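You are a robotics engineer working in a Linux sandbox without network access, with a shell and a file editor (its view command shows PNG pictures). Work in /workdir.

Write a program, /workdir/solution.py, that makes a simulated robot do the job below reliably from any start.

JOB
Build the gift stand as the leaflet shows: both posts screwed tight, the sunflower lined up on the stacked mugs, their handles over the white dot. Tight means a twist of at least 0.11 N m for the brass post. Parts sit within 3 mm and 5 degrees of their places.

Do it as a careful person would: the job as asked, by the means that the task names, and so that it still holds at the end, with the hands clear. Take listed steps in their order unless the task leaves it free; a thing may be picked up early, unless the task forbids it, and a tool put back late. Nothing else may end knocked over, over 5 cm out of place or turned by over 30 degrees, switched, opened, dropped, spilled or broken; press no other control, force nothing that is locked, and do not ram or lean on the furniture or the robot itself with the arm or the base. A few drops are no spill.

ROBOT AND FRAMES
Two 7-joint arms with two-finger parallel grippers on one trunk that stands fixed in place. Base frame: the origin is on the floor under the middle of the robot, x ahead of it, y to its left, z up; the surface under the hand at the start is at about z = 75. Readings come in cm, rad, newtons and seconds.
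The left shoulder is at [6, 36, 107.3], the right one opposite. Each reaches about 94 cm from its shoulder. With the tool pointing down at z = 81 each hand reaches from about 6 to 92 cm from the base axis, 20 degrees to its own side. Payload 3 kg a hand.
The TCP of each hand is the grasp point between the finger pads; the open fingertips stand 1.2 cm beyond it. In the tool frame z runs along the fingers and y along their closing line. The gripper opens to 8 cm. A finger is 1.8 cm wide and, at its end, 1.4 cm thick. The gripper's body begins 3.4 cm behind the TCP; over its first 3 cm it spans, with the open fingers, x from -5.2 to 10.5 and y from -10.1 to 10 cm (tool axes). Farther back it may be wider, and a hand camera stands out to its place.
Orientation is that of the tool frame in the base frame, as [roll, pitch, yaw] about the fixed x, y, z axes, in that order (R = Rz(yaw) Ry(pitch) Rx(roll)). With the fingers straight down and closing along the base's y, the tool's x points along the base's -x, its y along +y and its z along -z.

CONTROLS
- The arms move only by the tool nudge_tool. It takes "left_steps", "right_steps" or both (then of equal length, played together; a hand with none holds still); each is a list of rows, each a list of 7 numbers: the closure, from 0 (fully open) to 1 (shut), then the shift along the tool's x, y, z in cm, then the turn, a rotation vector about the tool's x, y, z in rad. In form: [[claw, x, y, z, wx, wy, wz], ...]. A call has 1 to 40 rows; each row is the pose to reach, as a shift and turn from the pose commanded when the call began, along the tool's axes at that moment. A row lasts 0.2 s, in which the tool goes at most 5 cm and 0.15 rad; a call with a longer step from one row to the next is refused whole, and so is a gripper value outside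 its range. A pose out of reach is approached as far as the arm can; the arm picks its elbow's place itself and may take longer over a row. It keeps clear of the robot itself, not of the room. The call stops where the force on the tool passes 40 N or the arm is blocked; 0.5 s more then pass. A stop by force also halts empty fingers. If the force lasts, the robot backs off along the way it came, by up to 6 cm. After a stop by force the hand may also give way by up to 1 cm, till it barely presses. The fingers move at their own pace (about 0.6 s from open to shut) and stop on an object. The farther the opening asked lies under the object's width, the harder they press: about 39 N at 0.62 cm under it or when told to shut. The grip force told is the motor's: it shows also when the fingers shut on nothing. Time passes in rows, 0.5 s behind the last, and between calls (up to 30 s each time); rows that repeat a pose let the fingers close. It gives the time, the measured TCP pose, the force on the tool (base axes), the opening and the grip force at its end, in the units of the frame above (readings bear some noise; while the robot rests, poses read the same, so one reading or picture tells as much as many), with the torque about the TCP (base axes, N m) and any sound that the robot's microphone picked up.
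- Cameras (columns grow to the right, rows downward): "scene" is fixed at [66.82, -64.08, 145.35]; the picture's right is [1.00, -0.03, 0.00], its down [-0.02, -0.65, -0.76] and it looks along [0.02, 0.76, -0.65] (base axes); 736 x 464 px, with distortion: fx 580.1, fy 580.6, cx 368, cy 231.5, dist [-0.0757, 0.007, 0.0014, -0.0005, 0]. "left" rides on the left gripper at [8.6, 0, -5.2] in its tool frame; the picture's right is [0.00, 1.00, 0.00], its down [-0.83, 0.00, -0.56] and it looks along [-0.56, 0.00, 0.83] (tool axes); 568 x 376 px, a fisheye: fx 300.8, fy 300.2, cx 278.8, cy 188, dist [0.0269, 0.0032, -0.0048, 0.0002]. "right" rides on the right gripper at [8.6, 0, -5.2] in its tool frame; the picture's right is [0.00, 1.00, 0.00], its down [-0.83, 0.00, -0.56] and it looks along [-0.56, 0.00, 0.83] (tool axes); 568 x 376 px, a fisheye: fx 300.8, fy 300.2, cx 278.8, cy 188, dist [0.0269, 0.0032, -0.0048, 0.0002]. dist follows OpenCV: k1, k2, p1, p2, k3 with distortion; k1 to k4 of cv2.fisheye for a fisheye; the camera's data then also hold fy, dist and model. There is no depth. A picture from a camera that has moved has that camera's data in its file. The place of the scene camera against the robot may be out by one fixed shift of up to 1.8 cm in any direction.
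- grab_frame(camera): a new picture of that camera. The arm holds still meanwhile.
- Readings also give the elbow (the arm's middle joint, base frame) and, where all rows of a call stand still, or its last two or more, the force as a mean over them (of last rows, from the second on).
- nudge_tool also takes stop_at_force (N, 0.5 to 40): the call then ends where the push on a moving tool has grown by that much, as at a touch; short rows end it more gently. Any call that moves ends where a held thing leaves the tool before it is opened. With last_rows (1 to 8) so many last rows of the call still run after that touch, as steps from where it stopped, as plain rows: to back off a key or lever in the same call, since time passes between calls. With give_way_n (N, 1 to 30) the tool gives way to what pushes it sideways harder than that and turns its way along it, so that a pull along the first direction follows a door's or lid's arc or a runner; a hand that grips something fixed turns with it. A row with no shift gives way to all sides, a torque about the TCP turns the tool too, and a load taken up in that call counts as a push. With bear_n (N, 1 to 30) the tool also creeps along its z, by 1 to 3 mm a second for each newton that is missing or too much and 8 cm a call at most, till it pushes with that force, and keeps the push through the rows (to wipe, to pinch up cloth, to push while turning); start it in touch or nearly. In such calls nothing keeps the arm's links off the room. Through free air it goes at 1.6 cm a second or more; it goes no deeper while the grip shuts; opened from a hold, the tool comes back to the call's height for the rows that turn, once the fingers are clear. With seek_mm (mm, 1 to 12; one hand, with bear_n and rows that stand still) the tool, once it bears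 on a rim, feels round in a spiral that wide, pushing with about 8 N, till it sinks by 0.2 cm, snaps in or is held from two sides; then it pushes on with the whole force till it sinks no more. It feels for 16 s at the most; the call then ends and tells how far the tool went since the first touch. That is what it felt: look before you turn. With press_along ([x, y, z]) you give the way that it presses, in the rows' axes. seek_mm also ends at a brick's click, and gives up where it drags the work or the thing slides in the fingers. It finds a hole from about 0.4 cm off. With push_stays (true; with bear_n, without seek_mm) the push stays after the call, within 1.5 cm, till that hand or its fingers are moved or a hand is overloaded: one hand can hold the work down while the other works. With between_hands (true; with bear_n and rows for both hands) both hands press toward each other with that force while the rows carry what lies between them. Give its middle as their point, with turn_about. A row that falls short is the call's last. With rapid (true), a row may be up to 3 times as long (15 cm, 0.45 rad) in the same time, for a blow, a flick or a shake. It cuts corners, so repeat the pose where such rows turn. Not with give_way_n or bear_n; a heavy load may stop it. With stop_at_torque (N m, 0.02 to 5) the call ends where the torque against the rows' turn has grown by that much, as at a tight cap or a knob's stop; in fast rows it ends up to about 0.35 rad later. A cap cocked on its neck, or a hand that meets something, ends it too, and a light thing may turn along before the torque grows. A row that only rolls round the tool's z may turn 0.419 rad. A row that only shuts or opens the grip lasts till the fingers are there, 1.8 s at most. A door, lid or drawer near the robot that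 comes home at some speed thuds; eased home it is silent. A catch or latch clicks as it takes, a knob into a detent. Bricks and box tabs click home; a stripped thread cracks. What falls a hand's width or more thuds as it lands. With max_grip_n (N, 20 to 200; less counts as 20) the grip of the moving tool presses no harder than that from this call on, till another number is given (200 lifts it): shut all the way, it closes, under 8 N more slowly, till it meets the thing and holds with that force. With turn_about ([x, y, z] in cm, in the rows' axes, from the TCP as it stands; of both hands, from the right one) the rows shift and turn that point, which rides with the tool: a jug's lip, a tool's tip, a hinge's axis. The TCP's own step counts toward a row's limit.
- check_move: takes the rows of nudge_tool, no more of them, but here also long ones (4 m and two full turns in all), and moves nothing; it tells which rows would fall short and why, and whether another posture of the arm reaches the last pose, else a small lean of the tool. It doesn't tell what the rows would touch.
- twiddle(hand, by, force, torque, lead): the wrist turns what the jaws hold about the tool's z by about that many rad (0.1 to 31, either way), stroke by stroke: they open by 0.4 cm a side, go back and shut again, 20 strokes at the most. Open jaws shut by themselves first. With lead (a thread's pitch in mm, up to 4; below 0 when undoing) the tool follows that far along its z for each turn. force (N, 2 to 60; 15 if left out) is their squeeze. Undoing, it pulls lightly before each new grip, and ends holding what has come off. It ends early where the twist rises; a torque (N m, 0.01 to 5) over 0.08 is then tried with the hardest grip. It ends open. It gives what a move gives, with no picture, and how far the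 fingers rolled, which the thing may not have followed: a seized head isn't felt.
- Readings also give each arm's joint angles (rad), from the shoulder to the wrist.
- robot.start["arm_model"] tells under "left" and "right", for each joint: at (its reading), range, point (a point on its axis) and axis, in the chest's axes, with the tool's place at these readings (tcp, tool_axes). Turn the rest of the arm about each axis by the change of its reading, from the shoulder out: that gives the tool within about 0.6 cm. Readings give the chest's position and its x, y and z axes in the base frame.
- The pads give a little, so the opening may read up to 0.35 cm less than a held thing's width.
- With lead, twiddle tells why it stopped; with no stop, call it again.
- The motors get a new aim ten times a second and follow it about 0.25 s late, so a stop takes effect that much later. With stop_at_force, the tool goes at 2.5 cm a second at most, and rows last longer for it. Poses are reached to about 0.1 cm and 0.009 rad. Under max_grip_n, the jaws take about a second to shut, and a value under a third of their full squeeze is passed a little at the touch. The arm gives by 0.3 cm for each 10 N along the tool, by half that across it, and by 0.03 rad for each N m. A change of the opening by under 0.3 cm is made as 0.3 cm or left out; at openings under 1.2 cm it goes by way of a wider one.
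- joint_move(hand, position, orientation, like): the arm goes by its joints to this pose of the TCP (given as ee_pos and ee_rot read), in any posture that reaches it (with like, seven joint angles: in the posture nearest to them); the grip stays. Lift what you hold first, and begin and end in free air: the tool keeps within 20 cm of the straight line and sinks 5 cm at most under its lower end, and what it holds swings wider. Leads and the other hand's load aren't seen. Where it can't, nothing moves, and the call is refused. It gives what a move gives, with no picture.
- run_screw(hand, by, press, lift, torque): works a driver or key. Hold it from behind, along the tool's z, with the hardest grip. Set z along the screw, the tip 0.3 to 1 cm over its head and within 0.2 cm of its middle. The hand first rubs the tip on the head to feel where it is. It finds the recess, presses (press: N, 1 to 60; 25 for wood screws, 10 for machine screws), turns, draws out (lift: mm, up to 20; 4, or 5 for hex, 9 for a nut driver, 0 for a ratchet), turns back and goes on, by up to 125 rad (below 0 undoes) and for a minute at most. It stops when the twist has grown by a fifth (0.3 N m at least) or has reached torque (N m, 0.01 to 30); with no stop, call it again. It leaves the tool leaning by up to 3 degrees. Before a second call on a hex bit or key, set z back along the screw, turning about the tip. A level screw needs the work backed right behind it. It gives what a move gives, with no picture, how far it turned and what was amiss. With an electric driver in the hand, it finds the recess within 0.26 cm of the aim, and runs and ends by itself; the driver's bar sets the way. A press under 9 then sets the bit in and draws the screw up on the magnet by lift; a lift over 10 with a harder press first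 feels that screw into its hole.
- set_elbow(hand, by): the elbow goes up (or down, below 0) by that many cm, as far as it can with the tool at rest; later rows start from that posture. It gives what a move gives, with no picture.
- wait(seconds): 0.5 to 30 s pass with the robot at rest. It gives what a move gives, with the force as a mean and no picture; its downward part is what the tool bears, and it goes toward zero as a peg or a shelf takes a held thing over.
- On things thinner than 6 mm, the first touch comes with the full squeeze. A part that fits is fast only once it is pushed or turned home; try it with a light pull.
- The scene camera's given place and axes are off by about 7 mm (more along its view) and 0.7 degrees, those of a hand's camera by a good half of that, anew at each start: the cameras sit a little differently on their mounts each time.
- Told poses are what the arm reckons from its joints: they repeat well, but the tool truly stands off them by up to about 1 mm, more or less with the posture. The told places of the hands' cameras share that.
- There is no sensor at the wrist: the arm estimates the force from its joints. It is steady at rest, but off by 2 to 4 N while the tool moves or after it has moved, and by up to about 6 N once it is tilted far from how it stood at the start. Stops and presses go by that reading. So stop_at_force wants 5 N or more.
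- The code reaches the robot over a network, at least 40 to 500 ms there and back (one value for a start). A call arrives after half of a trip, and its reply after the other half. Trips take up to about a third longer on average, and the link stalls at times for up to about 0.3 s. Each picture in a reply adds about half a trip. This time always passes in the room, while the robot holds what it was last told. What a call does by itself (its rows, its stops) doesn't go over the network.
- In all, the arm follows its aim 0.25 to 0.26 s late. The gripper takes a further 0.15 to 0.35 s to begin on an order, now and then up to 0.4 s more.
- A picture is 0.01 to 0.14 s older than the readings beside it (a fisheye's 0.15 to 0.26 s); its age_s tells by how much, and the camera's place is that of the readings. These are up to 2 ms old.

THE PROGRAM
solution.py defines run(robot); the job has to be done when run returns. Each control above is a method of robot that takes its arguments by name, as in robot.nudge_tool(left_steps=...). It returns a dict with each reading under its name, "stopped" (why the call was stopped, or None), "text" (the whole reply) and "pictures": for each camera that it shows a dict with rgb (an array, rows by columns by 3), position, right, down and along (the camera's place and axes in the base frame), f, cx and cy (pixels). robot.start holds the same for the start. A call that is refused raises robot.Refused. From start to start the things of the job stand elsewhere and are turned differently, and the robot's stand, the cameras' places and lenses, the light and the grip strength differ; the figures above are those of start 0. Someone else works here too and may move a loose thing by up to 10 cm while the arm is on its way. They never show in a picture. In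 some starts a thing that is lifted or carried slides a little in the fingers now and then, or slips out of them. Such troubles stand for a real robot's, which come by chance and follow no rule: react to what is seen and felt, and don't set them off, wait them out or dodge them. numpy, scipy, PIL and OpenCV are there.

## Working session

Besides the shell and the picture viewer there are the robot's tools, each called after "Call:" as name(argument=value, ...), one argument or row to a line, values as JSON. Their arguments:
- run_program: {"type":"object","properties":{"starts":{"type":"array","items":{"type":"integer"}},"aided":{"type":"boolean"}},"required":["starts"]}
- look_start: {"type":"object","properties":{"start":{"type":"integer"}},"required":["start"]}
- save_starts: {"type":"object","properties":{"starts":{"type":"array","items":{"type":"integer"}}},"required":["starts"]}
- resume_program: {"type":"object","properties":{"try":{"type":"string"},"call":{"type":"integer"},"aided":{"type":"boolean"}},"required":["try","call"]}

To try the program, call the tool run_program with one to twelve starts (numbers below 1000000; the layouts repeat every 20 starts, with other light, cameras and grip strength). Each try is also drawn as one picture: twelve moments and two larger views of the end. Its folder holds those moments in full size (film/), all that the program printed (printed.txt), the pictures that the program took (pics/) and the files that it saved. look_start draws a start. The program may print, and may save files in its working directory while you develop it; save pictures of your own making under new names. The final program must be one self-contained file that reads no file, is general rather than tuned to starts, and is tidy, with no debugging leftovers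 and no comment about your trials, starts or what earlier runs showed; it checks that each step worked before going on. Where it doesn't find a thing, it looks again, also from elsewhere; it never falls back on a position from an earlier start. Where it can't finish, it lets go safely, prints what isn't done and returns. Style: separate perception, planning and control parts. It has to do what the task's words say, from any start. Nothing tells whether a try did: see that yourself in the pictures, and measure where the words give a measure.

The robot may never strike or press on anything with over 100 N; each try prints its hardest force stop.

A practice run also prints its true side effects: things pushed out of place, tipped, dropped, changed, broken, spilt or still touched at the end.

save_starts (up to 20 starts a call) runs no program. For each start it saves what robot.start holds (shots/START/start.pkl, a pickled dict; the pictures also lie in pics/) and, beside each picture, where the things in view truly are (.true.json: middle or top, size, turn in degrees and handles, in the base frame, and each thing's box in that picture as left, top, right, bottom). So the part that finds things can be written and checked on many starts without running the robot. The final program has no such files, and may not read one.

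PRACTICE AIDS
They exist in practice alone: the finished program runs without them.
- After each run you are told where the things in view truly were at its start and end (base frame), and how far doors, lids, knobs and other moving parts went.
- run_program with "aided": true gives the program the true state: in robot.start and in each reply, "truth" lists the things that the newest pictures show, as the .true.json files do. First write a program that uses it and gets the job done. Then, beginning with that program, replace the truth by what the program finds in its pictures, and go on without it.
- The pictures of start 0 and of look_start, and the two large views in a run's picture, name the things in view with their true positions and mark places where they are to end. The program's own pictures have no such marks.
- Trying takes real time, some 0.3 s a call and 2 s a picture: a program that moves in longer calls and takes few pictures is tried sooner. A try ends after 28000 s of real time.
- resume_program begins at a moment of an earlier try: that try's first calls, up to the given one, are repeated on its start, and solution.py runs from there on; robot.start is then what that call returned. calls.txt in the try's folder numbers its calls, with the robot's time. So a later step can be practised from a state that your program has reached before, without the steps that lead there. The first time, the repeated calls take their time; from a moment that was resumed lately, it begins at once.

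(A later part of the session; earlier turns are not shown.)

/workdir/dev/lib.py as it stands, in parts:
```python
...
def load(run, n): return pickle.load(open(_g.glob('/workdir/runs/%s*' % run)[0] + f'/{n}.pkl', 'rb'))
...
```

```bash
cd /workdir; cat src/g_plan.py
```

```text
# ======================================================================================
# Planning: grasps, and transfers of a part from one place to another
# ======================================================================================

PAD_MIDDLE = 0.25
STAND_OFF, LEAST_LIFT, HOVER = 5.0, 3.0, 1.0 + SLIDE_ROOM
POST_HOLD = (0, 0, 18.3)
LEAST_CLEARANCE, AMPLE_CLEARANCE, CLEARANCE_WORTH = 0.1, 0.7, 1.5
HOPELESS = -9.0
IN_PLACE = ((pose(), 0.0),)


@dataclass(eq=False)
class Grasp:
    """The tool's pose in a part's frame, the part's width there, and the openings before and after."""
    tool: np.ndarray
    width: float
    opening: float
    release: float
    merit: float


def grasp(point, azimuth, pitch, camera_up, widths, merit):
    axes = tool_axes(azimuth * DEG, pitch * DEG, camera_up)
    return Grasp(pose(point - PAD_MIDDLE * axes[:, 2], axes), *widths, merit)


def post_grasp(pitch, camera_up):
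    return grasp(POST_HOLD, 0, pitch, camera_up, (2.1, 4.5, 3.4), -0.01 * abs(pitch - 25) - 0.2 * camera_up)


def mug_grasps():
    """Grasps across the body and, for a mug at the end of the reach, short ones and ones over the handle."""
    for side in (0, 180):
        for azimuth in range(side - 60, side + 61, 10):
            for pitch in (0, 15, 30, 42, 52):
                yield grasp((0, 0, 3.9), azimuth, pitch, True, (5.5, 8.0, 7.0), -0.01 * abs(pitch - 35))
            for pitch in (10, 20, 30):
                yield grasp((0, 0, 3.9), azimuth, pitch, False, (5.5, 8.0, 7.0), -0.3 - 0.01 * abs(pitch - 15))
            for pitch in (45, 52, 60):
                yield grasp(4.1 * Z - 0.55 * heading(azimuth * DEG), azimuth, pitch, True, (5.5, 8.0, 7.0), -0.6)
        for azimuth, pitch in itertools.product((80, 90, 100), (45, 52, 60)):
            yield grasp((0.9, 0, 3.3), side + azimuth, pitch, True, (7.25, 8.0, 8.0), -0.7)


def coaster_grasps():
    """Grasps by the faces at the near corner, and from above by the edges."""
    for (x, z), pitch in itertools.product(((-2.0, 6.35), (-2.8, 6.35), (-2.9, 6.8)), (20, 25, 35, 45, 55)):
        yield grasp((x, 0, z), 0, pitch, True, (0.5, 1.4, 1.3), -0.01 * abs(pitch - 40) - 0.5 * (z - 6.35))
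    for azimuth, pitch in itertools.product((-90, 90), (0, 10, 20, 30, 40)):
        yield grasp((0, 0, 5.9), azimuth, pitch, False, (7.0, 8.0, 7.8), -0.01 * abs(pitch - 10))


def bar_grasps():
    """Grasps across the bar anywhere along it, also with the fingers barely open for a tight spot."""
    for y, (tips, opening) in itertools.product(np.arange(-11, 11.1, 0.5), ((0.2, 4.0), (0.3, 2.9))):
        for pitch, camera_up in [*((up, True) for up in (0, 15, 30, 40)), *((down, False) for down in (0, 10, 20))]:
            height = tips + (FINGER_TIP - PAD_MIDDLE) * np.cos(pitch * DEG) + 0.9 * np.sin(pitch * DEG)
            merit = 0.2 * (opening - 4) - 0.02 * abs(y) - (0.004 if camera_up else 0.01) * pitch
            yield grasp((0, y, height), -90, pitch, camera_up, (2.4, opening, opening), merit)


def spoon_grasps():
    """Grasps by the bowl's faces, at pitches that leave the handle in the camera's sight."""
    for pitch, camera_up in ((22, True), (32, True), (15, False), (25, False), (35, False)):
        for height in (9.3, 9.6):
            merit = -0.01 * abs(pitch - 25) - 0.2 * camera_up + 0.7 * (9.3 - height)
            yield grasp((-0.25, 0, height), 0, pitch, camera_up, (0.4, 1.8, 1.3), merit)


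def turns_about_z(count):
    return np.array([upright((0, 0, 0), 2 * np.pi * index / count) for index in range(count)])


@dataclass
class Seat:
    """On its way down a part meets the rim, then comes to rest, at these heights over its place.

    It goes in when it is off by less than the play. It is lowered to the last height, or till it is stopped,
    and then moved by the sway against the wall toward which it leans.
    """
    rim: float
    rest: float
    play: float
    last: float = -0.5
    sway: float = 0.0


@dataclass
class Handling:
    """How a kind of part is held, which of its poses look alike, and how it is seated on the stand.

    The leeway lists, with their merits, the poses against its place in which it may be let go.
    A coaster is let go leaning a little on a wall: with its foot mid-slot, it leans least whichever way it tips.
    """
    grasps: list
    symmetries: np.ndarray
    seat: Seat
    leeway: tuple = IN_PLACE


TABLE_SEAT = Seat(0.0, 0.0, 0.5)
HANDLING = {
    POST: Handling([post_grasp(pitch, True) for pitch in range(25, 46, 5)], turns_about_z(24),
                   Seat(1.2, 0.4, 0.15, -0.1)),
    MUG: Handling(list(mug_grasps()), turns_about_z(1), Seat(RECESS_DEPTH, 0.0, 0.1)),
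    COASTER: Handling(list(coaster_grasps()), turns_about_z(1), Seat(SLOT_DEPTH, 0.0, 0.05, 0.08, 0.15),
                      [(pose(high * Z, rot(X * lean * DEG)), -high) for high in (0, 0.5) for lean in (-2, 2)]),
    BAR: Handling(list(bar_grasps()), turns_about_z(2), Seat(1.5, 0.0, 0.1),
                  [(pose(rotation=rot(Y * tilt * DEG)), 0.05 * tilt) for tilt in (0, -3, -6)]),
    SPOON: Handling(list(spoon_grasps()), turns_about_z(1), Seat(7.2, 0.0, 0.18, 0.12))}
SCREW_GRASPS = [post_grasp(pitch, up) for pitch in (15, 25, 35, 45) for up in (False, True)]


@dataclass
class Access:
    """A way for an arm to get at a part at a site, with the shift from there to the stand-off.

    Against the site, the part is held in the pose held, and settles into the pose alike when it is let go.
    """
    site: object
    arm: Arm
    grasp: Grasp
    held: np.ndarray
    alike: np.ndarray
    retreat: np.ndarray
    score: float

    @property
    def frame(self):
        return self.site.part.frame @ self.held

    @property
    def tool(self):
        return self.frame @ self.grasp.tool


def ease_at(arm, frames, grasps, lift):
    """For each grasp and frame: the arm's ease at the grasp and with the part lifted."""
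    tools = frames[None] @ np.array([one.tool for one in grasps])[:, None]
    return np.minimum(arm.posture(tools).ease, arm.posture(pose(lift * Z) @ tools).ease)


def lift_of(room, part):
    """How far a part must be lifted to be well free of what it stands in or between."""
    return next((height + SLIDE_ROOM for height in np.arange(LEAST_LIFT - SLIDE_ROOM, 9.1, 0.5)
                 if separation(part.at(shifted(part.frame, height * Z)), room.points) > 0.9), LEAST_LIFT)


class Site:
    """Where a part is to be put into a seat, or else taken from, with the ways to get at it by each key (arm, grasp).

    A key counts less for each time that it is among the doubted ones.
    hopes gives the best score that a key can have, as far as is known.
    """

    def __init__(self, room, part, seat=None, leeway=IN_PLACE, grasps=None, doubted=(), lift=None):
        grasps, symmetries = grasps or HANDLING[part.shape].grasps, HANDLING[part.shape].symmetries
        self.room, self.part, self.taking, self.leeway = room, replace(part), seat is None, leeway
        self.lift = lift or (seat.rim + HOVER if seat else lift_of(room, part))
        self.seat = seat or Seat(self.lift - HOVER, 0.0, 0.12, 0.05)
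        offsets, merits = zip(*leeway)
        self.variants = [(offset @ alike, alike) for offset in offsets for alike in symmetries]
        self.frames, merits = part.frame @ np.array(self.variants)[:, 0], np.repeat(merits, len(symmetries))
        self.scores, self.found = {}, {}
        for arm in ARMS:
            for one, ease in zip(grasps, ease_at(arm, self.frames, grasps, self.lift)):
                if ease.max() > 0:
                    merit = merits + one.merit - 0.5 * doubted.count((arm, one))
                    self.scores[arm, one] = np.where(ease > 0, np.sqrt(np.abs(ease)) + merit, HOPELESS)
        self.hopes = {key: scores.max() + CLEARANCE_WORTH for key, scores in self.scores.items()}

    def access(self, key):
        if key not in self.found:
            best, scores = None, self.scores[key]
            for index in np.argsort(-scores):
                if scores[index] > HOPELESS and (best is None or best.score < scores[index] + CLEARANCE_WORTH - 0.1):
                    new = self.examine(*key, index)
                    best = new if new and (best is None or new.score > best.score) else best
            self.found[key], self.hopes[key] = best, best.score if best else HOPELESS
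        return self.found[key]

    def access_as_held(self, arm, one):
        """The best way, if any, to put the part here with a grasp that was not planned."""
        site = Site(self.room, self.part, self.seat, self.leeway, [one])
        return site.access((arm, one)) if (arm, one) in site.scores else None

    def examine(self, arm, one, index):
        frame = self.frames[index]
        tool, opening = frame @ one.tool, one.opening if self.taking else one.release
        if separation(Thing("hand", hand_shape(opening), tool), self.room.points, LEAST_CLEARANCE) < LEAST_CLEARANCE:
            return None
        own = self.part.at(frame).surface()

        def clearance(shifts, opening, least, leaving):
            for there in (shifted(tool, shift) for shift in shifts):
                if least > LEAST_CLEARANCE:
                    least = min(least, self.room.clearance(arm, there, opening))
                    if leaving:
                        apart = separation(arm.parts(there, opening)[0], own, AMPLE_CLEARANCE)
                        least = least if apart > (opening - one.width) / 2 - 0.05 else min(least, apart)
            return least

        least = clearance([0 * Z], opening, AMPLE_CLEARANCE, True)
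        least = clearance(np.outer((0.3, 1), self.lift * Z), one.width, least, False)
        best, retreat = LEAST_CLEARANCE, None
        for way in (-tool[:3, 2], Z, unit(-tool[:3, 2] * (1, 1, 0) + 0.2 * Z)):
            if best < least - 0.03 and arm.posture(shifted(tool, STAND_OFF * way)).ease > 0:
                have = clearance(np.outer((0.8, 2.2, STAND_OFF), way), opening, least, True)
                best, retreat = (have, STAND_OFF * way) if have > best + 0.02 else (best, retreat)
        if retreat is not None:
            score = self.scores[arm, one][index] + CLEARANCE_WORTH * best / AMPLE_CLEARANCE
            return Access(self, arm, one, *self.variants[index], retreat, score)

    def leading(self, count):
        """Some of the best accesses."""
        keys = sorted(self.hopes, key=self.hopes.get, reverse=True)
        return list(itertools.islice(filter(None, map(self.access, keys)), count))

    def best(self):
        """The score of the best access."""
        while self.hopes and (key := max(self.hopes, key=self.hopes.get)) not in self.found:
            self.access(key)
        return max(self.hopes.values(), default=HOPELESS)


@dataclass
class Transfer:
    pick: Access
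    put: Access
    score: float


@dataclass
class Move:
    """A part's move to its place, with the best way to make it if there is any."""
    part: Thing
    source: Site
    target: Site
    way: Transfer

    @property
    def score(self):
        return self.way.score if self.way else HOPELESS


def joint_score(*scores):
    return 0.7 * min(scores) + 0.15 * sum(scores) if min(scores) > HOPELESS else HOPELESS


def transfers(source, target):
    """Yields the ways to carry a part between two sites with one grasp, the best first."""
    def hope(key):
        return joint_score(source.hopes.get(key, HOPELESS), target.hopes[key])

    hopes = {key: hope(key) for key in target.hopes if hope(key) > HOPELESS}
    while hopes:
        key = max(hopes, key=hopes.get)
        expected = hopes.pop(key)
        if source.access(key) and target.access(key):
            if hope(key) > expected - 0.05:
                yield Transfer(source.access(key), target.access(key), hope(key))
            else:
                hopes[key] = hope(key)


def depth_in(area, points):
    return min(cv2.pointPolygonTest(area, (float(x), float(y)), True) for x, y, _ in points)


def free_spots(room, part, area):
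    """Upright poses of a part on free table within an area, and how roomy each is."""
    low = room.points[room.points[:, 2] < room.table + 10] * (1, 1, 0)
    places = [np.r_[area.mean(0), 0] + shift for shift in lattice(0.7 * np.ptp(area, axis=0), 2.0)]
    spots = [part.at(pose(place + room.table * Z) @ turn)
             for place in places if depth_in(area, [place]) > 1.5 and np.linalg.norm(low - place, axis=1).min() > 2.5
             for turn in turns_about_z(24)[:24 // len(HANDLING[part.shape].symmetries)]]
    spots = [spot for spot in spots if depth_in(area, apply(spot.frame, part.shape.corners)) > -4]
    space = np.array([separation(spot, room.points, 5) for spot in spots])
    return np.array([spot.frame for spot in spots])[space > 1.3], space[space > 1.3]


def stopover(source, target, area):
    """The best transfer to a free spot in an area of the table, scored with the way on from there to the target."""
    part, symmetries = source.part, HANDLING[source.part.shape].symmetries
    spots, space = free_spots(target.room, part, area)
    frames, ends = (spots[:, None] @ symmetries).reshape(-1, 4, 4), []
    for site in (source, target):
        hope = np.full(len(spots), HOPELESS)
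        for end in site.leading(40):
            ease = ease_at(end.arm, frames, [end.grasp], LEAST_LIFT).reshape(len(spots), -1).max(1)
            score = np.minimum(end.score, CLEARANCE_WORTH + ease + end.grasp.merit) + 0.1 * ease
            hope = np.maximum(hope, np.where(ease > 0.2, score, HOPELESS))
        ends.append(hope)
    hopes, best = np.min(ends, 0) + 0.05 * (np.sum(ends, 0) + space), None
    for _ in range(40):
        index = np.argmax(hopes)
        if hopes[index] < -5 or best and best.score > hopes[index] - 0.6:
            break
        spot = part.at(spots[index])
        alike = np.linalg.norm((spots - spots[index])[:, :2, (0, 3)] * (8, 1), axis=(1, 2)) < 4.5
        hopes[alike], hopes[index] = hopes[alike] - 0.15, HOPELESS
        onward = next(transfers(Site(target.room, spot), target), None)
        there = onward and next(transfers(source, Site(source.room, spot, TABLE_SEAT)), None)
        if there and not (best and best.score > joint_score(there.score, onward.score)):
            best = replace(there, score=joint_score(there.score, onward.score))
    return best


@dataclass
class Drag:
    """Shut fingertips bear on a part at this tool pose, and draw it along by the shift."""
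    arm: Arm
    tool: np.ndarray
    shift: np.ndarray


def presses(room, bar, shift):
    """Yields the drags that shift a bar, as (score, drag)."""
    for arm, turn, y, lean in itertools.product(ARMS, turns_about_z(2), range(-10, 11, 2), range(-20, 21, 5)):
        axes = tool_axes(0, lean * DEG)
        tool = bar.frame @ turn @ pose((0, y, 1.2) - FINGER_TIP * axes[:, 2], axes)
        path = [shifted(tool, share * shift) for share in np.linspace(0, 1, 7)]
        path += [shifted(end, height * Z) for end in (path[0], path[-1]) for height in (2, STAND_OFF)]
        if arm.posture(np.array(path)).ease.min() > 0.3:
            least = min(room.clearance(arm, there, 0.0) for there in path)
            lead = np.dot(tool[:3, 3] - bar.position, unit(shift))
            if least > LEAST_CLEARANCE:
                yield min(least, 1.0) + 0.03 * lead - 0.015 * abs(lean), Drag(arm, tool, shift)


def drag_of(room, bar, area):
    """The shortest drag, if there is one, that draws a hemmed-in bar lengthwise to where it is well grasped."""
    for length in sorted(range(-12, 13), key=abs)[1:]:
        there = bar.at(shifted(bar.frame, length * bar.frame[:3, 1]))
        if separation(there, room.points) > -0.1 and depth_in(area, [there.position]) > 3:
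            if Site(room, there).best() > 1.5:
                for _, drag in best_first(presses(room, bar, there.position - bar.position)):
                    return drag


def stroke_of(site):
    """The accesses along the best clockwise arc, a multiple of 30 degrees long, on which an arm can turn a post."""
    arcs = [(0, [])]
    for (arm, one), scores in site.scores.items():
        rolls = arm.posture(site.frames @ one.tool).roll
        ways = [site.examine(arm, one, index) if score > HOPELESS else None for index, score in enumerate(scores)]
        for start, count in itertools.product(range(len(ways)), (3, 5, 7)):
            indices = start - np.arange(count)
            arc, haste = [ways[index] for index in indices], np.abs(np.diff(rolls[indices])).max()
            if all(arc) and haste < 0.65:
                arcs.append((min(way.score for way in arc) + 0.3 * count - haste, arc))
    return best_first(arcs)[0][1]


# ======================================================================================
# Planning: where to look from
# ======================================================================================

CAMERA_DIP, VIEW_CLEARANCE = 56, 4.0

# Where the hands' cameras look over the kit from: the eye's place from the base, azimuth, pitch, camera up.
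SURVEYS = {
    "left": [((-20, 8, 29), -15, 0, False), ((-6, 18, 30), -105, 0, False),
             ((-2, 14, 35), -10, 34, True), ((-16, 10, 32), -10, 34, True)],
    "right": [((-24, -24, 29), 30, 0, False), ((-10, -34, 31), 100, 0, False),
              ((-2, -12, 36), 15, 34, True), ((-15, -10, 33), 15, 34, True)]}


def lookout(arm, eye, azimuth, pitch, camera_up):
    """The tool pose that puts the camera at the eye, turned off the azimuth as far as the arm needs."""
    turns = [tool_axes((azimuth + off) * DEG, pitch * DEG, camera_up) for off in (0, 10, -10, 20, -20, 35, -35)]
    tools = [pose(eye - axes @ CAMERA[:3, 3], axes) for axes in turns]
    return max(tools, key=lambda tool: min(arm.posture(tool).ease, 0.3))


def vantages(arm, room, blockers, points, direction):
    """Yields clear tool poses from which an arm's camera sees some points along a direction, the best first."""
    scored = []
    for azimuth, dip, distance in itertools.product(range(-150, 151, 15), (22, 32, 45, 60), (24, 32, 42)):
        axes = tool_axes(azimuth * DEG, (CAMERA_DIP - dip) * DEG, False)
        sight = axes @ CAMERA[:3, 2]
        eye = points.mean(0) - distance * sight
        tool = pose(eye - axes @ CAMERA[:3, 3], axes)
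        if (ease := arm.posture(tool).ease) > 0.25:
            shown = 1 - np.any([thing.hides(eye, points) for thing in blockers], axis=0).mean()
            scored.append((shown + 0.7 * abs(sight @ direction) + 0.3 * min(ease, 0.7) - 0.012 * distance, tool))
    for _, tool in best_first(scored):
        apart = min(separation(part, room.points, VIEW_CLEARANCE) for part in arm.parts(tool, FULL_OPENING))
        if apart >= VIEW_CLEARANCE and room.margins(arm, tool, FULL_OPENING)[1] > TRAVEL_MARGINS[1]:
            yield tool


def parking(arm, tool):
    """A pose out of the other arm's and the fixed camera's way, with the hand rolled much as it is."""
    roll = np.clip(arm.coordinates(tool)[5], 0, np.pi)
    position = np.array([46, 41 * arm.sign, 106])
    return pose(position, arm.unrolled(position, (0, 0)) @ rot(Z * arm.sign * roll))
```

```bash
cd /workdir; cat src/i_job.py
```

```text
# ======================================================================================
# The job
# ======================================================================================

PLACE_SLACK, TURN_SLACK = 0.3, 4.7 * DEG
FAIR_SCORE, WORTHWHILE = 1.25, 0.3
PATIENCE, LEAST_BELIEF = 8, 0.4
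DITHER = [(0, 0), (0, 0), (0, 1), (0, -1), (1, 0), (-1, 0), (1, 1), (-1, -1), (1, -1), (-1, 1), (0, 2), (0, -2)]


class Job:
    """things is what is known to be on the table; placed gives the place of each part that is on the stand."""

    def __init__(self, robot):
        self.robot, self.mount = robot, Offset()
        self.hands = {arm: Hand(robot, arm) for arm in ARMS}
        self.things, self.placed, self.area = {}, {}, None
        self.tried, self.loose_post, self.last_loss = [], None, TABLE_GUESS

    @property
    def base(self):
        return self.things["base"]

    @property
    def table(self):
        """The table's height or, until that is known, a height that is well above the things on it."""
        return self.base.position[2] - BASE_HEIGHT if self.things else TABLE_GUESS[2] + 22

    def room(self, without=None, moved=(), more=()):
        """The room without one thing, with some parts as if they were moved, and with more things."""
        things = {**self.things, **{part.name: part for part in moved}}
        return Room(self.table, [*(things[name] for name in things if not without or name != without.name), *more])

    def partner(self, hand):
        return next(other for other in self.hands.values() if other is not hand)

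    def go(self, hand, goal):
        hand.travel(goal, self.room(hand.load, more=self.partner(hand).parts()))

    def park(self, hand):
        goal = parking(hand.arm, hand.aim)
        if gap(hand.aim, goal)[0] > 1:
            self.go(hand, goal)

    def lead(self, hand, goal):
        """Brings a hand to a pose, once the other one is out of its way."""
        self.park(self.partner(hand))
        self.go(hand, goal)

    # Looking

    def look(self, hand=None):
        """A view from a hand's camera, once the hand rests, or from the fixed camera."""
        if hand:
            hand.rest()
        camera = hand.arm.side if hand else "scene"
        picture = self.robot.grab_frame(camera=camera)["pictures"][camera]
        arms = [part for other in self.hands.values() for part in other.parts()]
        return View(picture, hand and hand.frame, (hand or self).mount, arms, self.things)

    def inspect(self, hands, carrier):
        """Views from some hands, None being the fixed camera; a carrier is refitted to them."""
        views = [self.look(hand) for hand in hands]
        if carrier and track_carrier(views, carrier) < 0.25:
            raise Mishap(f"the {carrier.name} does not show")
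        return views

    def watch(self, hand, access):
        """Brings the other hand to where it sees a hand's load and its place from the side; gives it if it could."""
        watcher, load = self.partner(hand), hand.load
        tool = access.frame @ inverse(load.local)
        room = self.room(more=[*hand.parts(), *hand.parts(tool), *hand.parts(shifted(tool, access.retreat))])
        blockers = [*hand.parts(), *(thing for thing in self.things.values() if thing is not load)]
        points = surface_of([load, load.at(access.frame)])[::5]
        for goal in itertools.islice(vantages(watcher.arm, room, blockers, points, tool[:3, 1]), 4):
            with contextlib.suppress(Mishap):
                self.go(watcher, goal)
                watcher.grip(FULL_OPENING)
                return watcher

    def survey(self):
        """Finds the base, looks over the table around it from both hands, and finds the kit in those views."""
        for hand in self.hands.values():
            self.park(hand)
        fixed = self.look()
        views = [fixed]
        for _ in range(3):
            base, views = find_base(views), []
            for hand in self.hands.values():
                for eye, *turn in SURVEYS[hand.arm.side]:
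                    self.lead(hand, lookout(hand.arm, base.position + eye, *turn))
                    views.append(self.look(hand))
            if calibrate(views, base):
                break
        else:
            raise Mishap("the base was not found")
        self.things["base"] = base
        find_kit(views, self.things)
        calibrate_fixed(fixed)
        self.area = self.room().area()

    def search(self, attempt):
        """Looks for missing parts from one lookout after another, and from other ones with each attempt."""
        centre = self.base.position + 4 * Z + 4 * heading(2.4 * attempt)
        lookouts = [(arm, lookout(arm, centre + eye, *turn)) for arm in ARMS for eye, *turn in SURVEYS[arm.side]]
        lookouts.sort(key=lambda entry: np.linalg.norm((entry[1] @ CAMERA)[:3, 3] - self.last_loss))
        views = []
        while missing := [name for name in PARTS if name not in self.things]:
            if not lookouts:
                raise Mishap(f"the {missing[0]} was not found")
            arm, tool = lookouts.pop(0)
            self.lead(self.hands[arm], tool)
            views = [self.look(self.hands[arm]), *views[:2]]
            find_kit([*views, self.look()], self.things)

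    # Handling one part

    def locate(self, hand, part):
        """Refits a part that a hand is about to grasp; a post on its stud goes by the stand alone."""
        views = self.inspect([hand], part.carrier)
        if part is not self.loose_post:
            if (track_seated(views, part, part.frame) if part.carrier else track_resting(views, part)) < LEAST_BELIEF:
                raise Mishap(f"the {part.name} is not where it was", lost=part)

    def approach(self, part, access):
        """Brings the open fingers around a part; gives the hand."""
        hand, planned = self.hands[access.arm], access.frame
        self.tried.append((access.arm, access.grasp))
        hand.grip(access.grasp.opening)
        self.lead(hand, shifted(access.tool, access.retreat))
        part.frame = planned
        self.locate(hand, part)
        distance, angle = gap(part.frame, planned)
        if distance > 1.0 or angle > 0.2:
            self.tried.clear()
            raise Mishap(f"the {part.name} lies otherwise than planned")
        access.site.part.frame = part.frame @ inverse(access.held)
        hand.slide(shifted(access.tool, access.retreat), 1.0)
        if not hand.slide(access.tool, force=8.0):
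            hand.slide(shifted(access.tool, access.retreat))
            raise Mishap(f"the fingers met something on their way to the {part.name}")
        return hand

    def replan(self, hand, access):
        """An access that suits the way in which the part really lies in the fingers."""
        held = replace(access.grasp, tool=inverse(hand.load.local))
        distance, angle = gap(held.tool, access.grasp.tool)
        if distance > 0.4 or angle > 0.06:
            access = access.site.access_as_held(hand.arm, held)
        if not access:
            raise Mishap(f"the {hand.load.name} has slid too far in the fingers")
        return access

    def insert(self, hand, access):
        """Lowers the held part into its seat, watched from two sides; gives the watcher and the access as used."""
        part, seat, hover, watcher = hand.load, access.site.seat, access.site.lift * Z, None

        def tool(shift):
            return shifted(access.frame, shift) @ inverse(part.local)

        def astray():
            distance, angle = gap(hand.aim, tool(hover))
            return distance > 0.7 or angle > 0.06

        for offset in DITHER:
            if astray():
                self.lead(hand, tool(hover))
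                watcher = self.watch(hand, access)
            if track_held(self.inspect([hand, watcher], access.site.part.carrier), part) < 0.3:
                raise Mishap(f"the {part.name} does not show in the fingers")
            access = self.replan(hand, access)
            if not astray():
                if hand.lower(tool([*np.multiply(offset, seat.play), 0]), seat):
                    return watcher, access
                hand.slide(tool(hover), 0.4, 2 * TOUCH_FORCE)
        raise Mishap(f"the {part.name} does not go into its seat")

    def put(self, hand, access):
        """Seats the held part, lets go of it, and looks whether it sits there."""
        part, site = hand.load, access.site
        watcher, access = self.insert(hand, access)
        if site.seat.sway:
            lean = (access.frame @ inverse(access.alike))[:3, 2] - site.part.frame[:3, 2]
            hand.slide(shifted(hand.aim, site.seat.sway * unit(lean)))
        hand.release(access.grasp.release, access.retreat)
        part.frame = part.frame @ inverse(access.alike)
        part.ride(site.part.carrier)
        views = self.inspect([hand, watcher], part.carrier)
        seated = part.at(shifted(site.part.frame, site.seat.rest * Z))
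        if track_seated(views, part, seated.frame) < LEAST_BELIEF:
            raise Mishap(f"the {part.name} did not stay where it was put", lost=part)
        off = np.linalg.norm(part.centre - seated.centre) > PLACE_SLACK or gap(part.frame, seated.frame)[1] > TURN_SLACK
        if off and part.carrier:
            raise Mishap(f"the {part.name} sits off its place")

    def put_back(self, hand, access):
        """Puts the held part where it was taken from or, failing that, sets it down there by feel."""
        part = hand.load
        try:
            track_held([self.look(hand), self.look()], part)
            self.put(hand, self.replan(hand, access))
        except Mishap:
            if not hand.load:
                raise
            self.lead(hand, shifted(access.tool, (access.site.lift + SLIDE_ROOM) * Z))
            hand.set_down(self.table)
            raise Mishap(f"the {part.name} had to be set down", lost=part) from None

    def carry(self, part, way):
        """Takes a part and puts it; if that fails with the part in the hand, puts it back."""
        hand, grasp = self.approach(part, way.pick), way.pick.grasp
        hand.grip(0.0)
        if abs(hand.width - grasp.width + 0.1) > 0.35:
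            hand.release(grasp.opening, way.pick.retreat)
            raise Mishap(f"the fingers did not get hold of the {part.name}")
        hand.take(part, grasp)
        try:
            if not hand.slide(shifted(hand.aim, way.pick.site.lift * Z), force=15.0):
                raise Mishap(f"the {part.name} did not come free")
            self.put(hand, way.put)
        except Mishap:
            if hand.load:
                self.put_back(hand, way.pick)
            raise
        self.tried.clear()

    def screw(self, post):
        """Runs a post down its thread, and strokes on until the fingers slip on it with more twist than is asked."""
        arc = stroke_of(Site(self.room(post), post, grasps=SCREW_GRASPS, doubted=self.tried, lift=0.1))
        if not arc:
            raise Mishap(f"no arm can turn the {post.name}")
        hand = self.approach(post, arc[0])
        path = [turned(hand.aim, -Z * STROKE_STEP * index, apply(post.frame, POST_HOLD))
                for index in range(2 * len(arc) - 1)]
        while len(path) > 5 and not hand.reaches(path):
            path = path[:-2]
        try:
            tight = hand.tighten(path, arc[0].grasp)
        finally:
            hand.release(arc[0].grasp.opening, min(arc, key=lambda way: gap(way.tool, hand.frame)[1]).retreat)
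        if not tight:
            raise Mishap(f"the {post.name} did not get tight")
        post.local, self.loose_post = self.placed[post.name], None
        self.tried.clear()
        self.inspect([hand], self.base)

    def draw_out(self, bar):
        """Drags a bar that no grasp gets at to where one does; tells whether there was a way to."""
        drag = drag_of(self.room(bar), bar, self.area)
        if drag:
            hand = self.hands[drag.arm]
            hand.grip(0.0)
            self.lead(hand, shifted(drag.tool, STAND_OFF * Z))
            hand.drag(drag)
            bar.frame = shifted(bar.frame, drag.shift)
            if track_resting([self.look(hand), self.look()], bar) < LEAST_BELIEF:
                raise Mishap("the bar did not follow the fingers", lost=bar)
        return drag is not None

    # The leaflet's steps

    def places(self, step):
        """A step's places that are still free, each as a part in it."""
        like, taken = self.things[step.names[0]], [self.placed[name] for name in step.names if name in self.placed]
        return [Thing(like.name, like.shape, place, self.things[step.carrier])
                for place in step.places if not any(place is other for other in taken)]

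    def source(self, part, moved=()):
        return Site(self.room(part, moved), part, doubted=self.tried)

    def target(self, part, place, moved=()):
        return Site(self.room(part, moved), place, HANDLING[part.shape].seat, HANDLING[part.shape].leeway)

    def moves(self, parts, places, moved=()):
        """For each of the places, the best move of each of some like parts to it."""
        sources = {part: self.source(part, moved) for part in parts}
        targets = [self.target(parts[0], place, moved) for place in places]
        return [[Move(part, source, target, next(transfers(source, target), None)) for part, source in sources.items()]
                for target in targets]

    def next_move(self, parts, places):
        """The best move to the hardest place or, of the last two, the first of the best pair of moves."""
        def pair_score(move):
            last = self.moves([part for part in parts if part is not move.part],
                              [place for place in places if place.local is not move.target.part.local],
                              [move.part.at(move.target.part.frame)])[0][0]
            return joint_score(move.score, last.score), move.score

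        table = self.moves(parts, places)
        if len(parts) == 2:
            return max(itertools.chain(*table), key=lambda move: (move.way is not None, *pair_score(move)))
        return min((max(row, key=lambda move: move.score) for row in table), key=lambda move: move.score)

    def stage(self, part, source, target, score):
        """Moves a part to a spot from where it goes to the target with a clearly better score, if there is one."""
        way = stopover(source, target, self.area)
        if way and way.score > score + WORTHWHILE:
            self.carry(part, way)
            return True

    def make_way(self, step):
        """Moves to a stopover each later part that would be hard to get at once a step's parts are on the stand."""
        coming = [self.things[name].at(place.frame) for name, place in zip(step.names, self.places(step))]
        for later in STEPS[STEPS.index(step) + 1:]:
            part = self.things[later.names[0]]
            if part.shape in (MUG, BAR) and (score := self.source(part, coming).best()) < FAIR_SCORE:
                if (source := self.source(part)).best() > score + WORTHWHILE:
                    self.stage(part, source, self.target(part, self.places(later)[0], coming), score)

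    def advance(self, move):
        """Brings a part to its place or, where it is hard to get there, nearer to that."""
        part, place = move.part, move.target.part.local
        if move.score < FAIR_SCORE and part.shape in (MUG, BAR):
            if self.stage(part, move.source, move.target, move.score):
                return
        if not move.way:
            if part.shape is BAR and self.draw_out(part):
                return
            raise Mishap(f"no grasp brings the {part.name} to its place")
        self.carry(part, move.way)
        self.placed[part.name] = place
        if part.shape is POST:
            self.loose_post, part.local = part, shifted(place, move.target.seat.rest * Z)

    def work_on(self, step):
        if self.loose_post:
            self.screw(self.loose_post)
            return
        parts = [self.things[name] for name in step.names if name not in self.placed]
        if len(parts) == len(step.names):
            self.make_way(step)
        self.advance(self.next_move(parts, self.places(step)))

    def undone(self):
        return [name for name in PARTS if name not in self.placed or self.things[name] is self.loose_post]

    def recover(self, mishap):
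        if mishap.lost:
            self.tried.clear()
            self.last_loss = self.things.pop(mishap.lost.name).position
            hand = min(self.hands.values(), key=lambda hand: np.linalg.norm(hand.frame[:3, 3] - self.last_loss))
            hand.slide(shifted(hand.aim, 6 * Z), force=10.0)

    def build(self):
        for step in STEPS:
            mishaps, rounds = 0, itertools.count()
            while set(step.names) & set(self.undone()):
                try:
                    self.search(mishaps)
                    self.work_on(step)
                except Mishap as mishap:
                    mishaps += 1
                    if mishaps > PATIENCE or any(hand.load for hand in self.hands.values()):
                        raise
                    self.recover(mishap)
                if next(rounds) > 3 * PATIENCE:
                    raise Mishap(f"the {step.names[0]} gets no nearer to its place")

    def finish(self):
        """Sets down what is still held, and takes the hands away."""
        for hand in self.hands.values():
            if hand.load:
                hand.set_down(self.table)
        for hand in self.hands.values():
            self.park(hand)


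def run(robot):
    job = Job(robot)
    for stages in ((job.survey, job.build), (job.finish,)):
        try:
            for stage in stages:
                stage()
        except (Mishap, robot.Refused) as trouble:
            print(f"Stopped: {trouble}.")
    print(f"Not done: {', '.join(job.undone())}." if job.undone() else "The gift stand is built.")
```

```bash
cd /workdir; cat dev/mk.py dev/hooks.py dev/lg.sh dev/ed.py; cat dev/replay.py dev/fake.py
```

```text
# mk.py [final] | [stop=name] [from=run:call] [extra=file]
import sys,glob,zlib,base64
A=dict(a.split('=') for a in sys.argv[1:] if '=' in a)
s=''.join(open(f).read() for f in sorted(glob.glob('/workdir/src/*.py')))
if 'final' not in sys.argv:
    st,call='',0
    if 'from' in A:
        r,call=A['from'].split(':'); call=int(call); st=base64.b64encode(zlib.compress(open(glob.glob('/workdir/runs/%s*'%r)[0]+'/s%04d.pkl'%call,'rb').read())).decode()
    s+='\nCALL0, STOP_AT, STATE = %d, %r, %r\n'%(call,A.get('stop'),st)+open('/workdir/dev/hooks.py').read()
    if 'extra' in A: s+=open(A['extra']).read()
compile(s,'solution.py','exec'); open('/workdir/solution.py','w').write(s)


# ---- dev hooks
import pickle, time, base64, traceback, zlib
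np.set_printoptions(precision=2, suppress=True, linewidth=200)
def tw(f): return np.r_[f[:3, 3], rotvec_of(f) / DEG].round(2)
SHAPES = {k: v for k, v in list(globals().items()) if isinstance(v, Shape)}
def sname(sh): return next((k for k, v in SHAPES.items() if v is sh), None) or [(s.low, s.high, s.round) for s in sh.solids]
def unname(n): return SHAPES[n] if isinstance(n, str) else Shape([Solid(*s) for s in n])
class Spy:
    def __init__(s, robot): s.robot, s.n, s.t, s.truth, s.log = robot, CALL0, 0, None, open('log.txt', 'w')
    def __getattr__(s, k):
        f = getattr(s.robot, k)
        if k in ('start', 'Refused'): return f
        def call(**kw):
            s.n += 1
            r = f(**kw); s.text = [l for l in r.get('text', '').split('\n') if not l.startswith(('left_', 'right_', 'chest', 'time')) or 'angles' in l]; s.t = r.get('time_s', s.t); s.truth = r.get('truth') or s.truth
            side = next((x for x in ('left', 'right') if x + '_steps' in kw), None)
            if k == 'check_move':
                if 'fall short' in r['text']: say('check:', r['text'][:300].replace('\n', ' '))
            elif side:
                rows = kw[side + '_steps']
                say('   ', side[0], len(rows), 'c%.2f' % rows[-1][0], {a: b for a, b in kw.items() if 'steps' not in a} or '', r[side + '_ee_pos'], 'F', r[side + '_force'], 'T', r[side + '_wrist_torque'], 'w', r[side + '_grip_width'], (r['stopped'] or '').replace('the force on the tool changed by as much as was asked; the commanded pose now lies on the row\'s line, as far along as the tool got', 'force'), *[l for l in r['text'].split('\n') if 'sound' in l or 'hear' in l])
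            return r
        return call
def say(*a):
    print('#%d %.0fs' % (SPY.n, SPY.t), *a, file=SPY.log, flush=True)
def state(job):
    return dict(things={n: (sname(t.shape), t.frame) for n, t in job.things.items()}, mount=job.mount.frame, riding={n: t.carrier.name for n, t in job.things.items() if isinstance(t.carrier, Thing)},
                rest={k: v for k, v in vars(job).items() if k not in ('robot', 'mount', 'hands', 'things', 'tried', 'loose_post')}, loose=job.loose_post and job.loose_post.name,
                hands={a.side: dict(mount=h.mount.frame, aim=h.aim, tool=h.frame, width=h.width, opening=h.opening, load=h.load and (h.load.name, h.load.local)) for a, h in job.hands.items()})
def restore(job, S):
    job.things.update({n: Thing(n, unname(s), f) for n, (s, f) in S['things'].items()}); job.mount.frame = S['mount']; vars(job).update(S['rest'])
    for a, h in job.hands.items():
        d = S['hands'][a.side]; h.mount.frame, h.aim, h.opening = d['mount'], d['aim'], d['opening']
    for n, c in S['riding'].items(): job.things[n].ride(job.things[c])
    job.placed = {n: next(q for st in STEPS for q in st.places if np.allclose(p, q)) for n, p in job.placed.items()}; job.loose_post = job.things.get(S.get('loose'))
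def truth_of(t):
    key = t.name.split()[0] + (' st' if 'mug' in t.name else '')
    c = [x for x in SPY.truth or [] if key.replace('bar', 'bamboo bar').replace('post', 'brass post') in x['name']]
    if not c: return ''
    x = min(c, key=lambda x: np.linalg.norm(np.array(x['centre']) - t.centre))
    return 'TRUE %s yaw %s tilt %s z %s' % (x['centre'], x['yaw'], x.get('tilt'), x.get('foot_top_z'))
def hook(owner, name, before=None, after=None):
    f = owner[name] if isinstance(owner, dict) else getattr(owner, name)
    def g(*a, **k):
        x = before(*a, **k) if before else None
        r = f(*a, **k)
        if after: after(r, x, *a, **k)
        return r
    owner.__setitem__(name, g) if isinstance(owner, dict) else setattr(owner, name, g)
def desc(a):
    R = a.tool[:3, :3]; f = R[:, 2]; up = R[:, 0] @ (unit(f * [1, 1, 0]) if np.hypot(*f[:2]) > .05 else X) > 0
    return '%s az%.0f p%.0f%s w%.1f s%.1f' % (a.arm.side[0], np.arctan2(*(f if np.hypot(*f[:2]) > .05 else R[:, 0])[1::-1]) / DEG, np.arccos(min(1, -f[2])) / DEG, 'U' if up else 'D', a.grasp.width, a.score)
def save_view(v, _, job, hand=None):
    pickle.dump(dict(pic=v.picture, cam=hand.arm.side if hand else 'scene', state=state(job), truth=SPY.truth), open('v%04d.pkl' % SPY.n, 'wb'))
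def checkpoint(job, step):
    pickle.dump(state(job), open('s%04d.pkl' % SPY.n, 'wb')); say('STEP', step.names[0], 'cpu %.0f' % time.process_time())
    if STOP_AT and STOP_AT in step.names[0]: raise SystemError('dev stop')
hook(Job, 'look', None, save_view)
hook(Job, 'work_on', checkpoint)
hook(Job, 'approach', lambda j, p, a: say('approach', p.name, desc(a)))
hook(Job, 'put', lambda j, h, a, *r: say('put', h.load.name, desc(a), tw(a.frame), 'w', h.width))
hook(Job, 'draw_out', lambda j, b: say('draw_out'))
hook(Hand, 'lower', None, lambda r, _, h, g, s: say('lower', r, 'dz %.2f' % (h.frame[2, 3] - g[2, 3]), 'F', h.force))
hook(Job, 'watch', None, lambda r, _, j, h, a: say('watch', r and ((r.frame @ CAMERA)[:3, 3] - h.load.centre).round()))
hook(globals(), 'track_seated', None, lambda r, _, v, p, e: say('seated', p.name, '%.2f' % r, 'off', np.r_[p.centre - p.at(e).centre, tw(inverse(e) @ p.frame)[3:]].round(2), truth_of(p)))
hook(globals(), 'find_kit', lambda v, t: set(t), lambda r, had, v, t: had != {'base'} and say('found', [(n, tw(t[n].frame)) for n in t if n not in had]))
hook(globals(), 'track_resting', lambda v, p, *a: p.frame, lambda r, f, v, p, *a: say('resting', p.name, '%.2f' % r, tw(p.frame), 'moved', tw(inverse(f) @ p.frame), truth_of(p)))
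hook(globals(), 'track_held', lambda v, p: p.frame, lambda r, f, v, p: say('held', p.name, '%.2f' % r, tw(p.frame), 'moved', tw(inverse(f) @ p.frame), truth_of(p)))
hook(globals(), 'track_carrier', lambda v, b: b.frame, lambda r, f, v, b: say('carrier', b.name, '%.2f' % r, tw(b.frame), 'moved', tw(inverse(f) @ b.frame)[[0, 1, 2, 5]], [x.offset.frame[:3, 3] for x in v[1:]], truth_of(b)))
hook(globals(), 'contest', lambda v, p, rs: [round(evidence(v, r)) for r in rs], lambda r, e, v, p, rs: say('contest', e))
hook(Hand, 'play', None, lambda r, _, h, p, *a, **k: r or h.stopped or say('SHORT', np.round(gap(p[-1], h.frame), 2), SPY.text))
TW = []
hook(Hand, 'stroke', None, lambda r, _, h, *a: TW.append('%.1f,%.1f,%.2f' % tuple(r)))
hook(Hand, 'tighten', lambda *a: TW.clear(), lambda r, _, h, p, g: say('tighten', r, len(p), 'drift', (h.aim[:3, 3] - min(p, key=lambda t: gap(t, h.aim)[1])[:3, 3]), *TW))
hook(Mishap, '__init__', lambda e, m, **k: (say('MISHAP', m), print('#%d' % SPY.n, 'MISHAP', m)))
_survey, _run = Job.survey, run
def survey(job):
    if STATE: return restore(job, pickle.loads(zlib.decompress(base64.b64decode(STATE))))
    _survey(job)
    for n, t in job.things.items(): say(n, tw(t.frame))
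    say('mounts', tw(job.mount.frame), *[tw(h.mount.frame) for h in job.hands.values()])
Job.survey = survey
def run(robot):
    global SPY
    SPY = Spy(robot)
    try: _run(SPY)
    except Exception as e: print(repr(e) if isinstance(e, (Mishap, SystemError)) else repr(e)[:150]); say(traceback.format_exc())
    print('calls', SPY.n, 'time', SPY.t, 'cpu %.0f' % time.process_time())
#!/bin/bash
# lg.sh run : log without plain moves
cat /workdir/runs/$1*/log.txt | grep -v 's     [lr] ' | cut -c1-${2:-210}
def sub(f,a,b):
    f='/workdir/src/'+f.replace('.py','')+'.py' if '/' not in f else f
    s=open(f).read(); assert s.count(a)==1,(f,a[:60],s.count(a)); open(f,'w').write(s.replace(a,b))
def span(f,a,z,b):
    """replace from the start of a up to (not including) z; z=None: to the end"""
    f='/workdir/src/'+f.replace('.py','')+'.py' if '/' not in f else f
    s=open(f).read(); assert s.count(a)==1,(f,a[:60],s.count(a)); i=s.index(a); j=len(s) if z is None else s.index(z,i+1)
    open(f,'w').write(s[:i]+b+s[j:])
# replay.py layout : smoke test of the built solution.py against the ideal robot, with real vision code on a recorded picture
import sys,os,pickle,types,numpy as np
from fake import Fake,world
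import lib,rep
os.makedirs('/tmp/rp_start61',exist_ok=True); os.chdir('/tmp/rp_start61')
M=types.ModuleType('sol'); sys.modules['sol']=M; exec(compile(open('/workdir/solution.py').read(),'solution.py','exec'),vars(M))
S=pickle.load(open(sorted(rep.G.glob(rep.rd(sys.argv[1])+'/s0*.pkl'))[0],'rb'))
pics={v.cam:v.picture for v in (rep.vload(sys.argv[1],n) for n in rep.calls(sys.argv[1])[:9])}
class R(Fake):
    def grab_frame(s,camera): return dict(s.reply(),pictures={camera:pics[camera]})
r=R()
def survey(job): r.job=job; M.restore(job,S)
M.Job.survey=survey
def ok(f):
    def g(v,p,*a):
        fr=p.frame; v[0].sees(p.surface(),p.name); p.frame=a[0] if a else fr; return 1
    return g
for n in ('track_carrier','track_resting','track_held','track_seated'): setattr(M,n,ok(getattr(M,n)))
M.run(r); os.system("grep -v 's     [lr] ' log.txt | cut -c1-150 | tail -%s"%(sys.argv[2] if len(sys.argv)>2 else 25))
# fake.py layouts... : job logic + planning against an ideal robot
from dry import *
import types
G=globals(); import lib
class Fake:
    class Refused(Exception): pass
    def __init__(s):
        s.p={a.side:parking(a,pose((50,30*a.sign,108),rot(Z*0)@TOOL_DOWN)) for a in ARMS}; s.w={'left':8.,'right':8.}; s.t=0; s.start=s.reply(); s.low=9
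    def reply(s):
        r={'stopped':None,'text':''}
        for k,p in s.p.items(): r.update({k+'_ee_pos':p[:3,3],k+'_ee_rot':Rotation.from_matrix(p[:3,:3]).as_euler('xyz'),k+'_force':[0,0,0],k+'_wrist_torque':[0,0,.3*(s.w[k]<2.5)],k+'_grip_width':s.w[k]})
        return r
    def nudge_tool(s,**kw):
        k='left' if 'left_steps' in kw else 'right'; rows=np.array(kw[k+'_steps']); assert len(rows)<=40
        d=np.diff(np.vstack([np.zeros(7),rows]),axis=0); assert np.linalg.norm(d[:,1:4],axis=1).max()<=5 and np.linalg.norm(d[:,4:],axis=1).max()<=.15,(np.linalg.norm(d[:,4:],axis=1).max())
        s.p[k]=s.p[k]@pose(rows[-1,1:4],rot(rows[-1,4:])); s.t+=.2*len(rows)+1
        s.w[k]=8*(1-rows[-1,0]) if rows[-1,0]<1 else (s.job.tried[-1][1].width-.1 if s.job.tried else 0)
        return s.reply()
    def wait(s,seconds): s.t+=seconds+.4; return s.reply()
    def check_move(s,**kw): s.t+=.4; return s.reply()
def trial(st,W=None):
    R=Fake(); job=R.job=Job(R); job.things.update(W or world(st)); out=[]; t0=time.time()
    job.things['leaflet']=Thing('leaflet',LEAFLET,pose((99,job.base.position[1],75),rot(Y*LEAFLET_LEAN)))
    job.area=job.room().area(); job.look=lambda hand=None: hand and hand.rest()
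    def rel(v,p,e): p.frame=e; return 1
    lib.track_carrier=lib.track_resting=lib.track_held=lambda *a:1; lib.track_seated=rel
    carry,screw,draw=job.carry,job.screw,job.draw_out
    def c(p,w):
        seat=w.put.site.seat
        if seat is TABLE_SEAT or w.score<1.6 or '-v' in sys.argv: out.append('%s%s[%s > %s]'%(p.name,' STAGE@%s'%tw(w.put.frame)[[0,1,5]].round() if seat is TABLE_SEAT else '',desc(w.pick),desc(w.put)))
        carry(p,w)
    def d(b):
        p=b.position.copy(); r=draw(b); out.append('DRAG %s %s'%(r,(b.position-p).round(1))); return r
    job.carry,job.draw_out=c,d; watch=job.watch
    def wa(h,a):
        r=watch(h,a)
        if not r or '-v' in sys.argv: out.append('W(%s)'%(r and ((r.frame@CAMERA)[:3,3]-h.load.centre).round() if r else h.load.name))
        return r
    job.watch=wa
    job.recover=lambda m: out.append('MISHAP '+str(m))
    try: job.build(); job.finish()
    except Mishap as m: out.append('FAIL '+str(m))
    print(st,'cpu',round(time.time()-t0),'sim',round(R.t),'; '.join(out).replace(' mug',''),flush=True)
if __name__=='__main__':
    for st in sys.argv[1:]:
        if st[0]!='-': trial(int(st))
```

```bash
cd /workdir; cat dev/rep.py; ./py - <<'E'
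import pickle,glob
s=pickle.load(open(sorted(glob.glob('shots/*/start.pkl'))[0],'rb'))
for side in ('left','right'):
    m=s['arm_model'][side]
    print(side, m if not isinstance(m,dict) else {k:v for k,v in m.items()})
print([k for k in s])
E
```

```text
from lib import *
import glob as G,os
SHAPES={k:v for k,v in list(globals().items()) if isinstance(v,Shape)}
def unname(n): return SHAPES[n] if isinstance(n,str) else Shape([Solid(*s) for s in n])
def rd(r): return sorted(G.glob('/workdir/runs/%s*'%r))[0] if not os.path.isdir('/workdir/runs/'+r) else '/workdir/runs/'+r
def calls(r): return [int(os.path.basename(f)[1:5]) for f in sorted(G.glob(rd(r)+'/v*.pkl'))]
def vload(r,n,W=None,M=None):
    d=pickle.load(open(rd(r)+'/v%04d.pkl'%n,'rb')); S=d['state']
    if W is None: W={k:Thing(k,unname(s),f) for k,(s,f) in S['things'].items()}
    if os.path.exists(rd(r)+'/mount.pkl'): S['mount']=pickle.load(open(rd(r)+'/mount.pkl','rb'))
    arms=[p for a in ARMS for p in a.parts(S['hands'][a.side]['tool'],S['hands'][a.side]['width'])]
    m=M[d['cam']] if M else Offset(S['mount'] if d['cam']=='scene' else S['hands'][d['cam']]['mount'])
    v=View(d['pic'],None if d['cam']=='scene' else S['hands'][d['cam']]['tool'],m,arms,W); v.cam=d['cam']; v.S=S; v.truth=d['truth']
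    return v
def resid(pairs,key=lambda r:(round(float(r['radius']),2),round(float(r['centre'][2])//1.0),r['face'].any()),reach=3):
    D={}
    for v,t in pairs:
        tr=trace(v,t)
        if not len(tr.points): continue
        m,c=nearest_edges(v,tr,reach); sc=np.linalg.norm(tr.points-v.eye,axis=1)/v.lens[1]
        for i,mi,ci,s in zip(tr.rows,m,c,sc): D.setdefault(key(t.shape.outline[i]),[]).append((mi*s,ci,mi))
    for k in sorted(D):
        a=np.array(D[k]); g=a[a[:,1]>.3]
        print(k,len(a),'found %.2f'%(len(g)/len(a)),'med %.3f cm %.2f px'%(np.median(g[:,0]),np.median(g[:,2])) if len(g) else '',end=' | ')
    print()
left {'at': [0.11641, -0.02513, 0.04451, 2.02161, 0.0, 1.14494, 0.16249], 'range': [[-2.86234, 2.86234], [-1.72788, 1.72788], [-2.86234, 2.86234], [0.10472, 3.03687], [-2.86234, 2.86234], [-0.57596, 3.12414], [-3.64774, 2.07694]], 'point': [[6.0, 36.0, 0.0], [6.0, 36.0, 0.0], [5.21, 36.09, 31.59], [13.35, 34.77, 31.8], [51.24, 28.63, 23.45], [51.24, 28.63, 23.45], [59.93, 27.23, 12.75]], 'axis': [[0.0, 0.0, -1.0], [0.1161, 0.9932, 0.0], [0.025, -0.0029, -0.9997], [0.1602, 0.9871, 0.0011], [-0.8991, 0.1455, 0.4129], [0.1602, 0.9871, 0.0012], [-0.0003, -0.0011, 1.0]], 'slides': [False, False, False, False, False, False, False], 'tcp': [59.93, 27.24, 2.75], 'tool_axes': [[-1.0, -0.0016, -0.0003], [-0.0016, 1.0, 0.0011], [0.0003, 0.0011, -1.0]]}
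right {'at': [0.09704, -0.1665, 0.07871, 2.24659, 0.01501, 1.05976, 0.1672], 'range': [[-2.86234, 2.86234], [-1.72788, 1.72788], [-2.86234, 2.86234], [0.10472, 3.03687], [-2.86234, 2.86234], [-0.57596, 3.12414], [-3.64774, 2.07694]], 'point': [[6.0, -36.0, 0.0], [6.0, -36.0, 0.0], [0.79, -36.51, 31.16], [8.8, -35.08, 32.53], [45.79, -28.69, 20.99], [45.79, -28.69, 20.99], [54.48, -27.22, 10.3]], 'axis': [[0.0, 0.0, 1.0], [-0.097, 0.9953, 0.0], [-0.165, -0.0161, 0.9862], [-0.1739, 0.9847, -0.013], [0.8607, 0.1455, -0.4879], [-0.1667, 0.986, 0.0001], [0.0013, 0.0003, -1.0]], 'slides': [False, False, False, False, False, False, False], 'tcp': [54.5, -27.22, 0.3], 'tool_axes': [[-1.0, -0.0002, -0.0013], [-0.0002, 1.0, 0.0003], [0.0013, 0.0003, -1.0]]}
['stopped', 'text', 'time_s', 'left_ee_pos', 'left_ee_rot', 'left_force', 'left_wrist_torque', 'left_grip_width', 'left_grasp_force', 'left_joint angles', 'left_elbow', 'right_ee_pos', 'right_ee_rot', 'right_force', 'right_wrist_torque', 'right_grip_width', 'right_grasp_force', 'right_joint angles', 'right_elbow', 'chest position', 'chest axes', 'pictures', 'arm_model']
```

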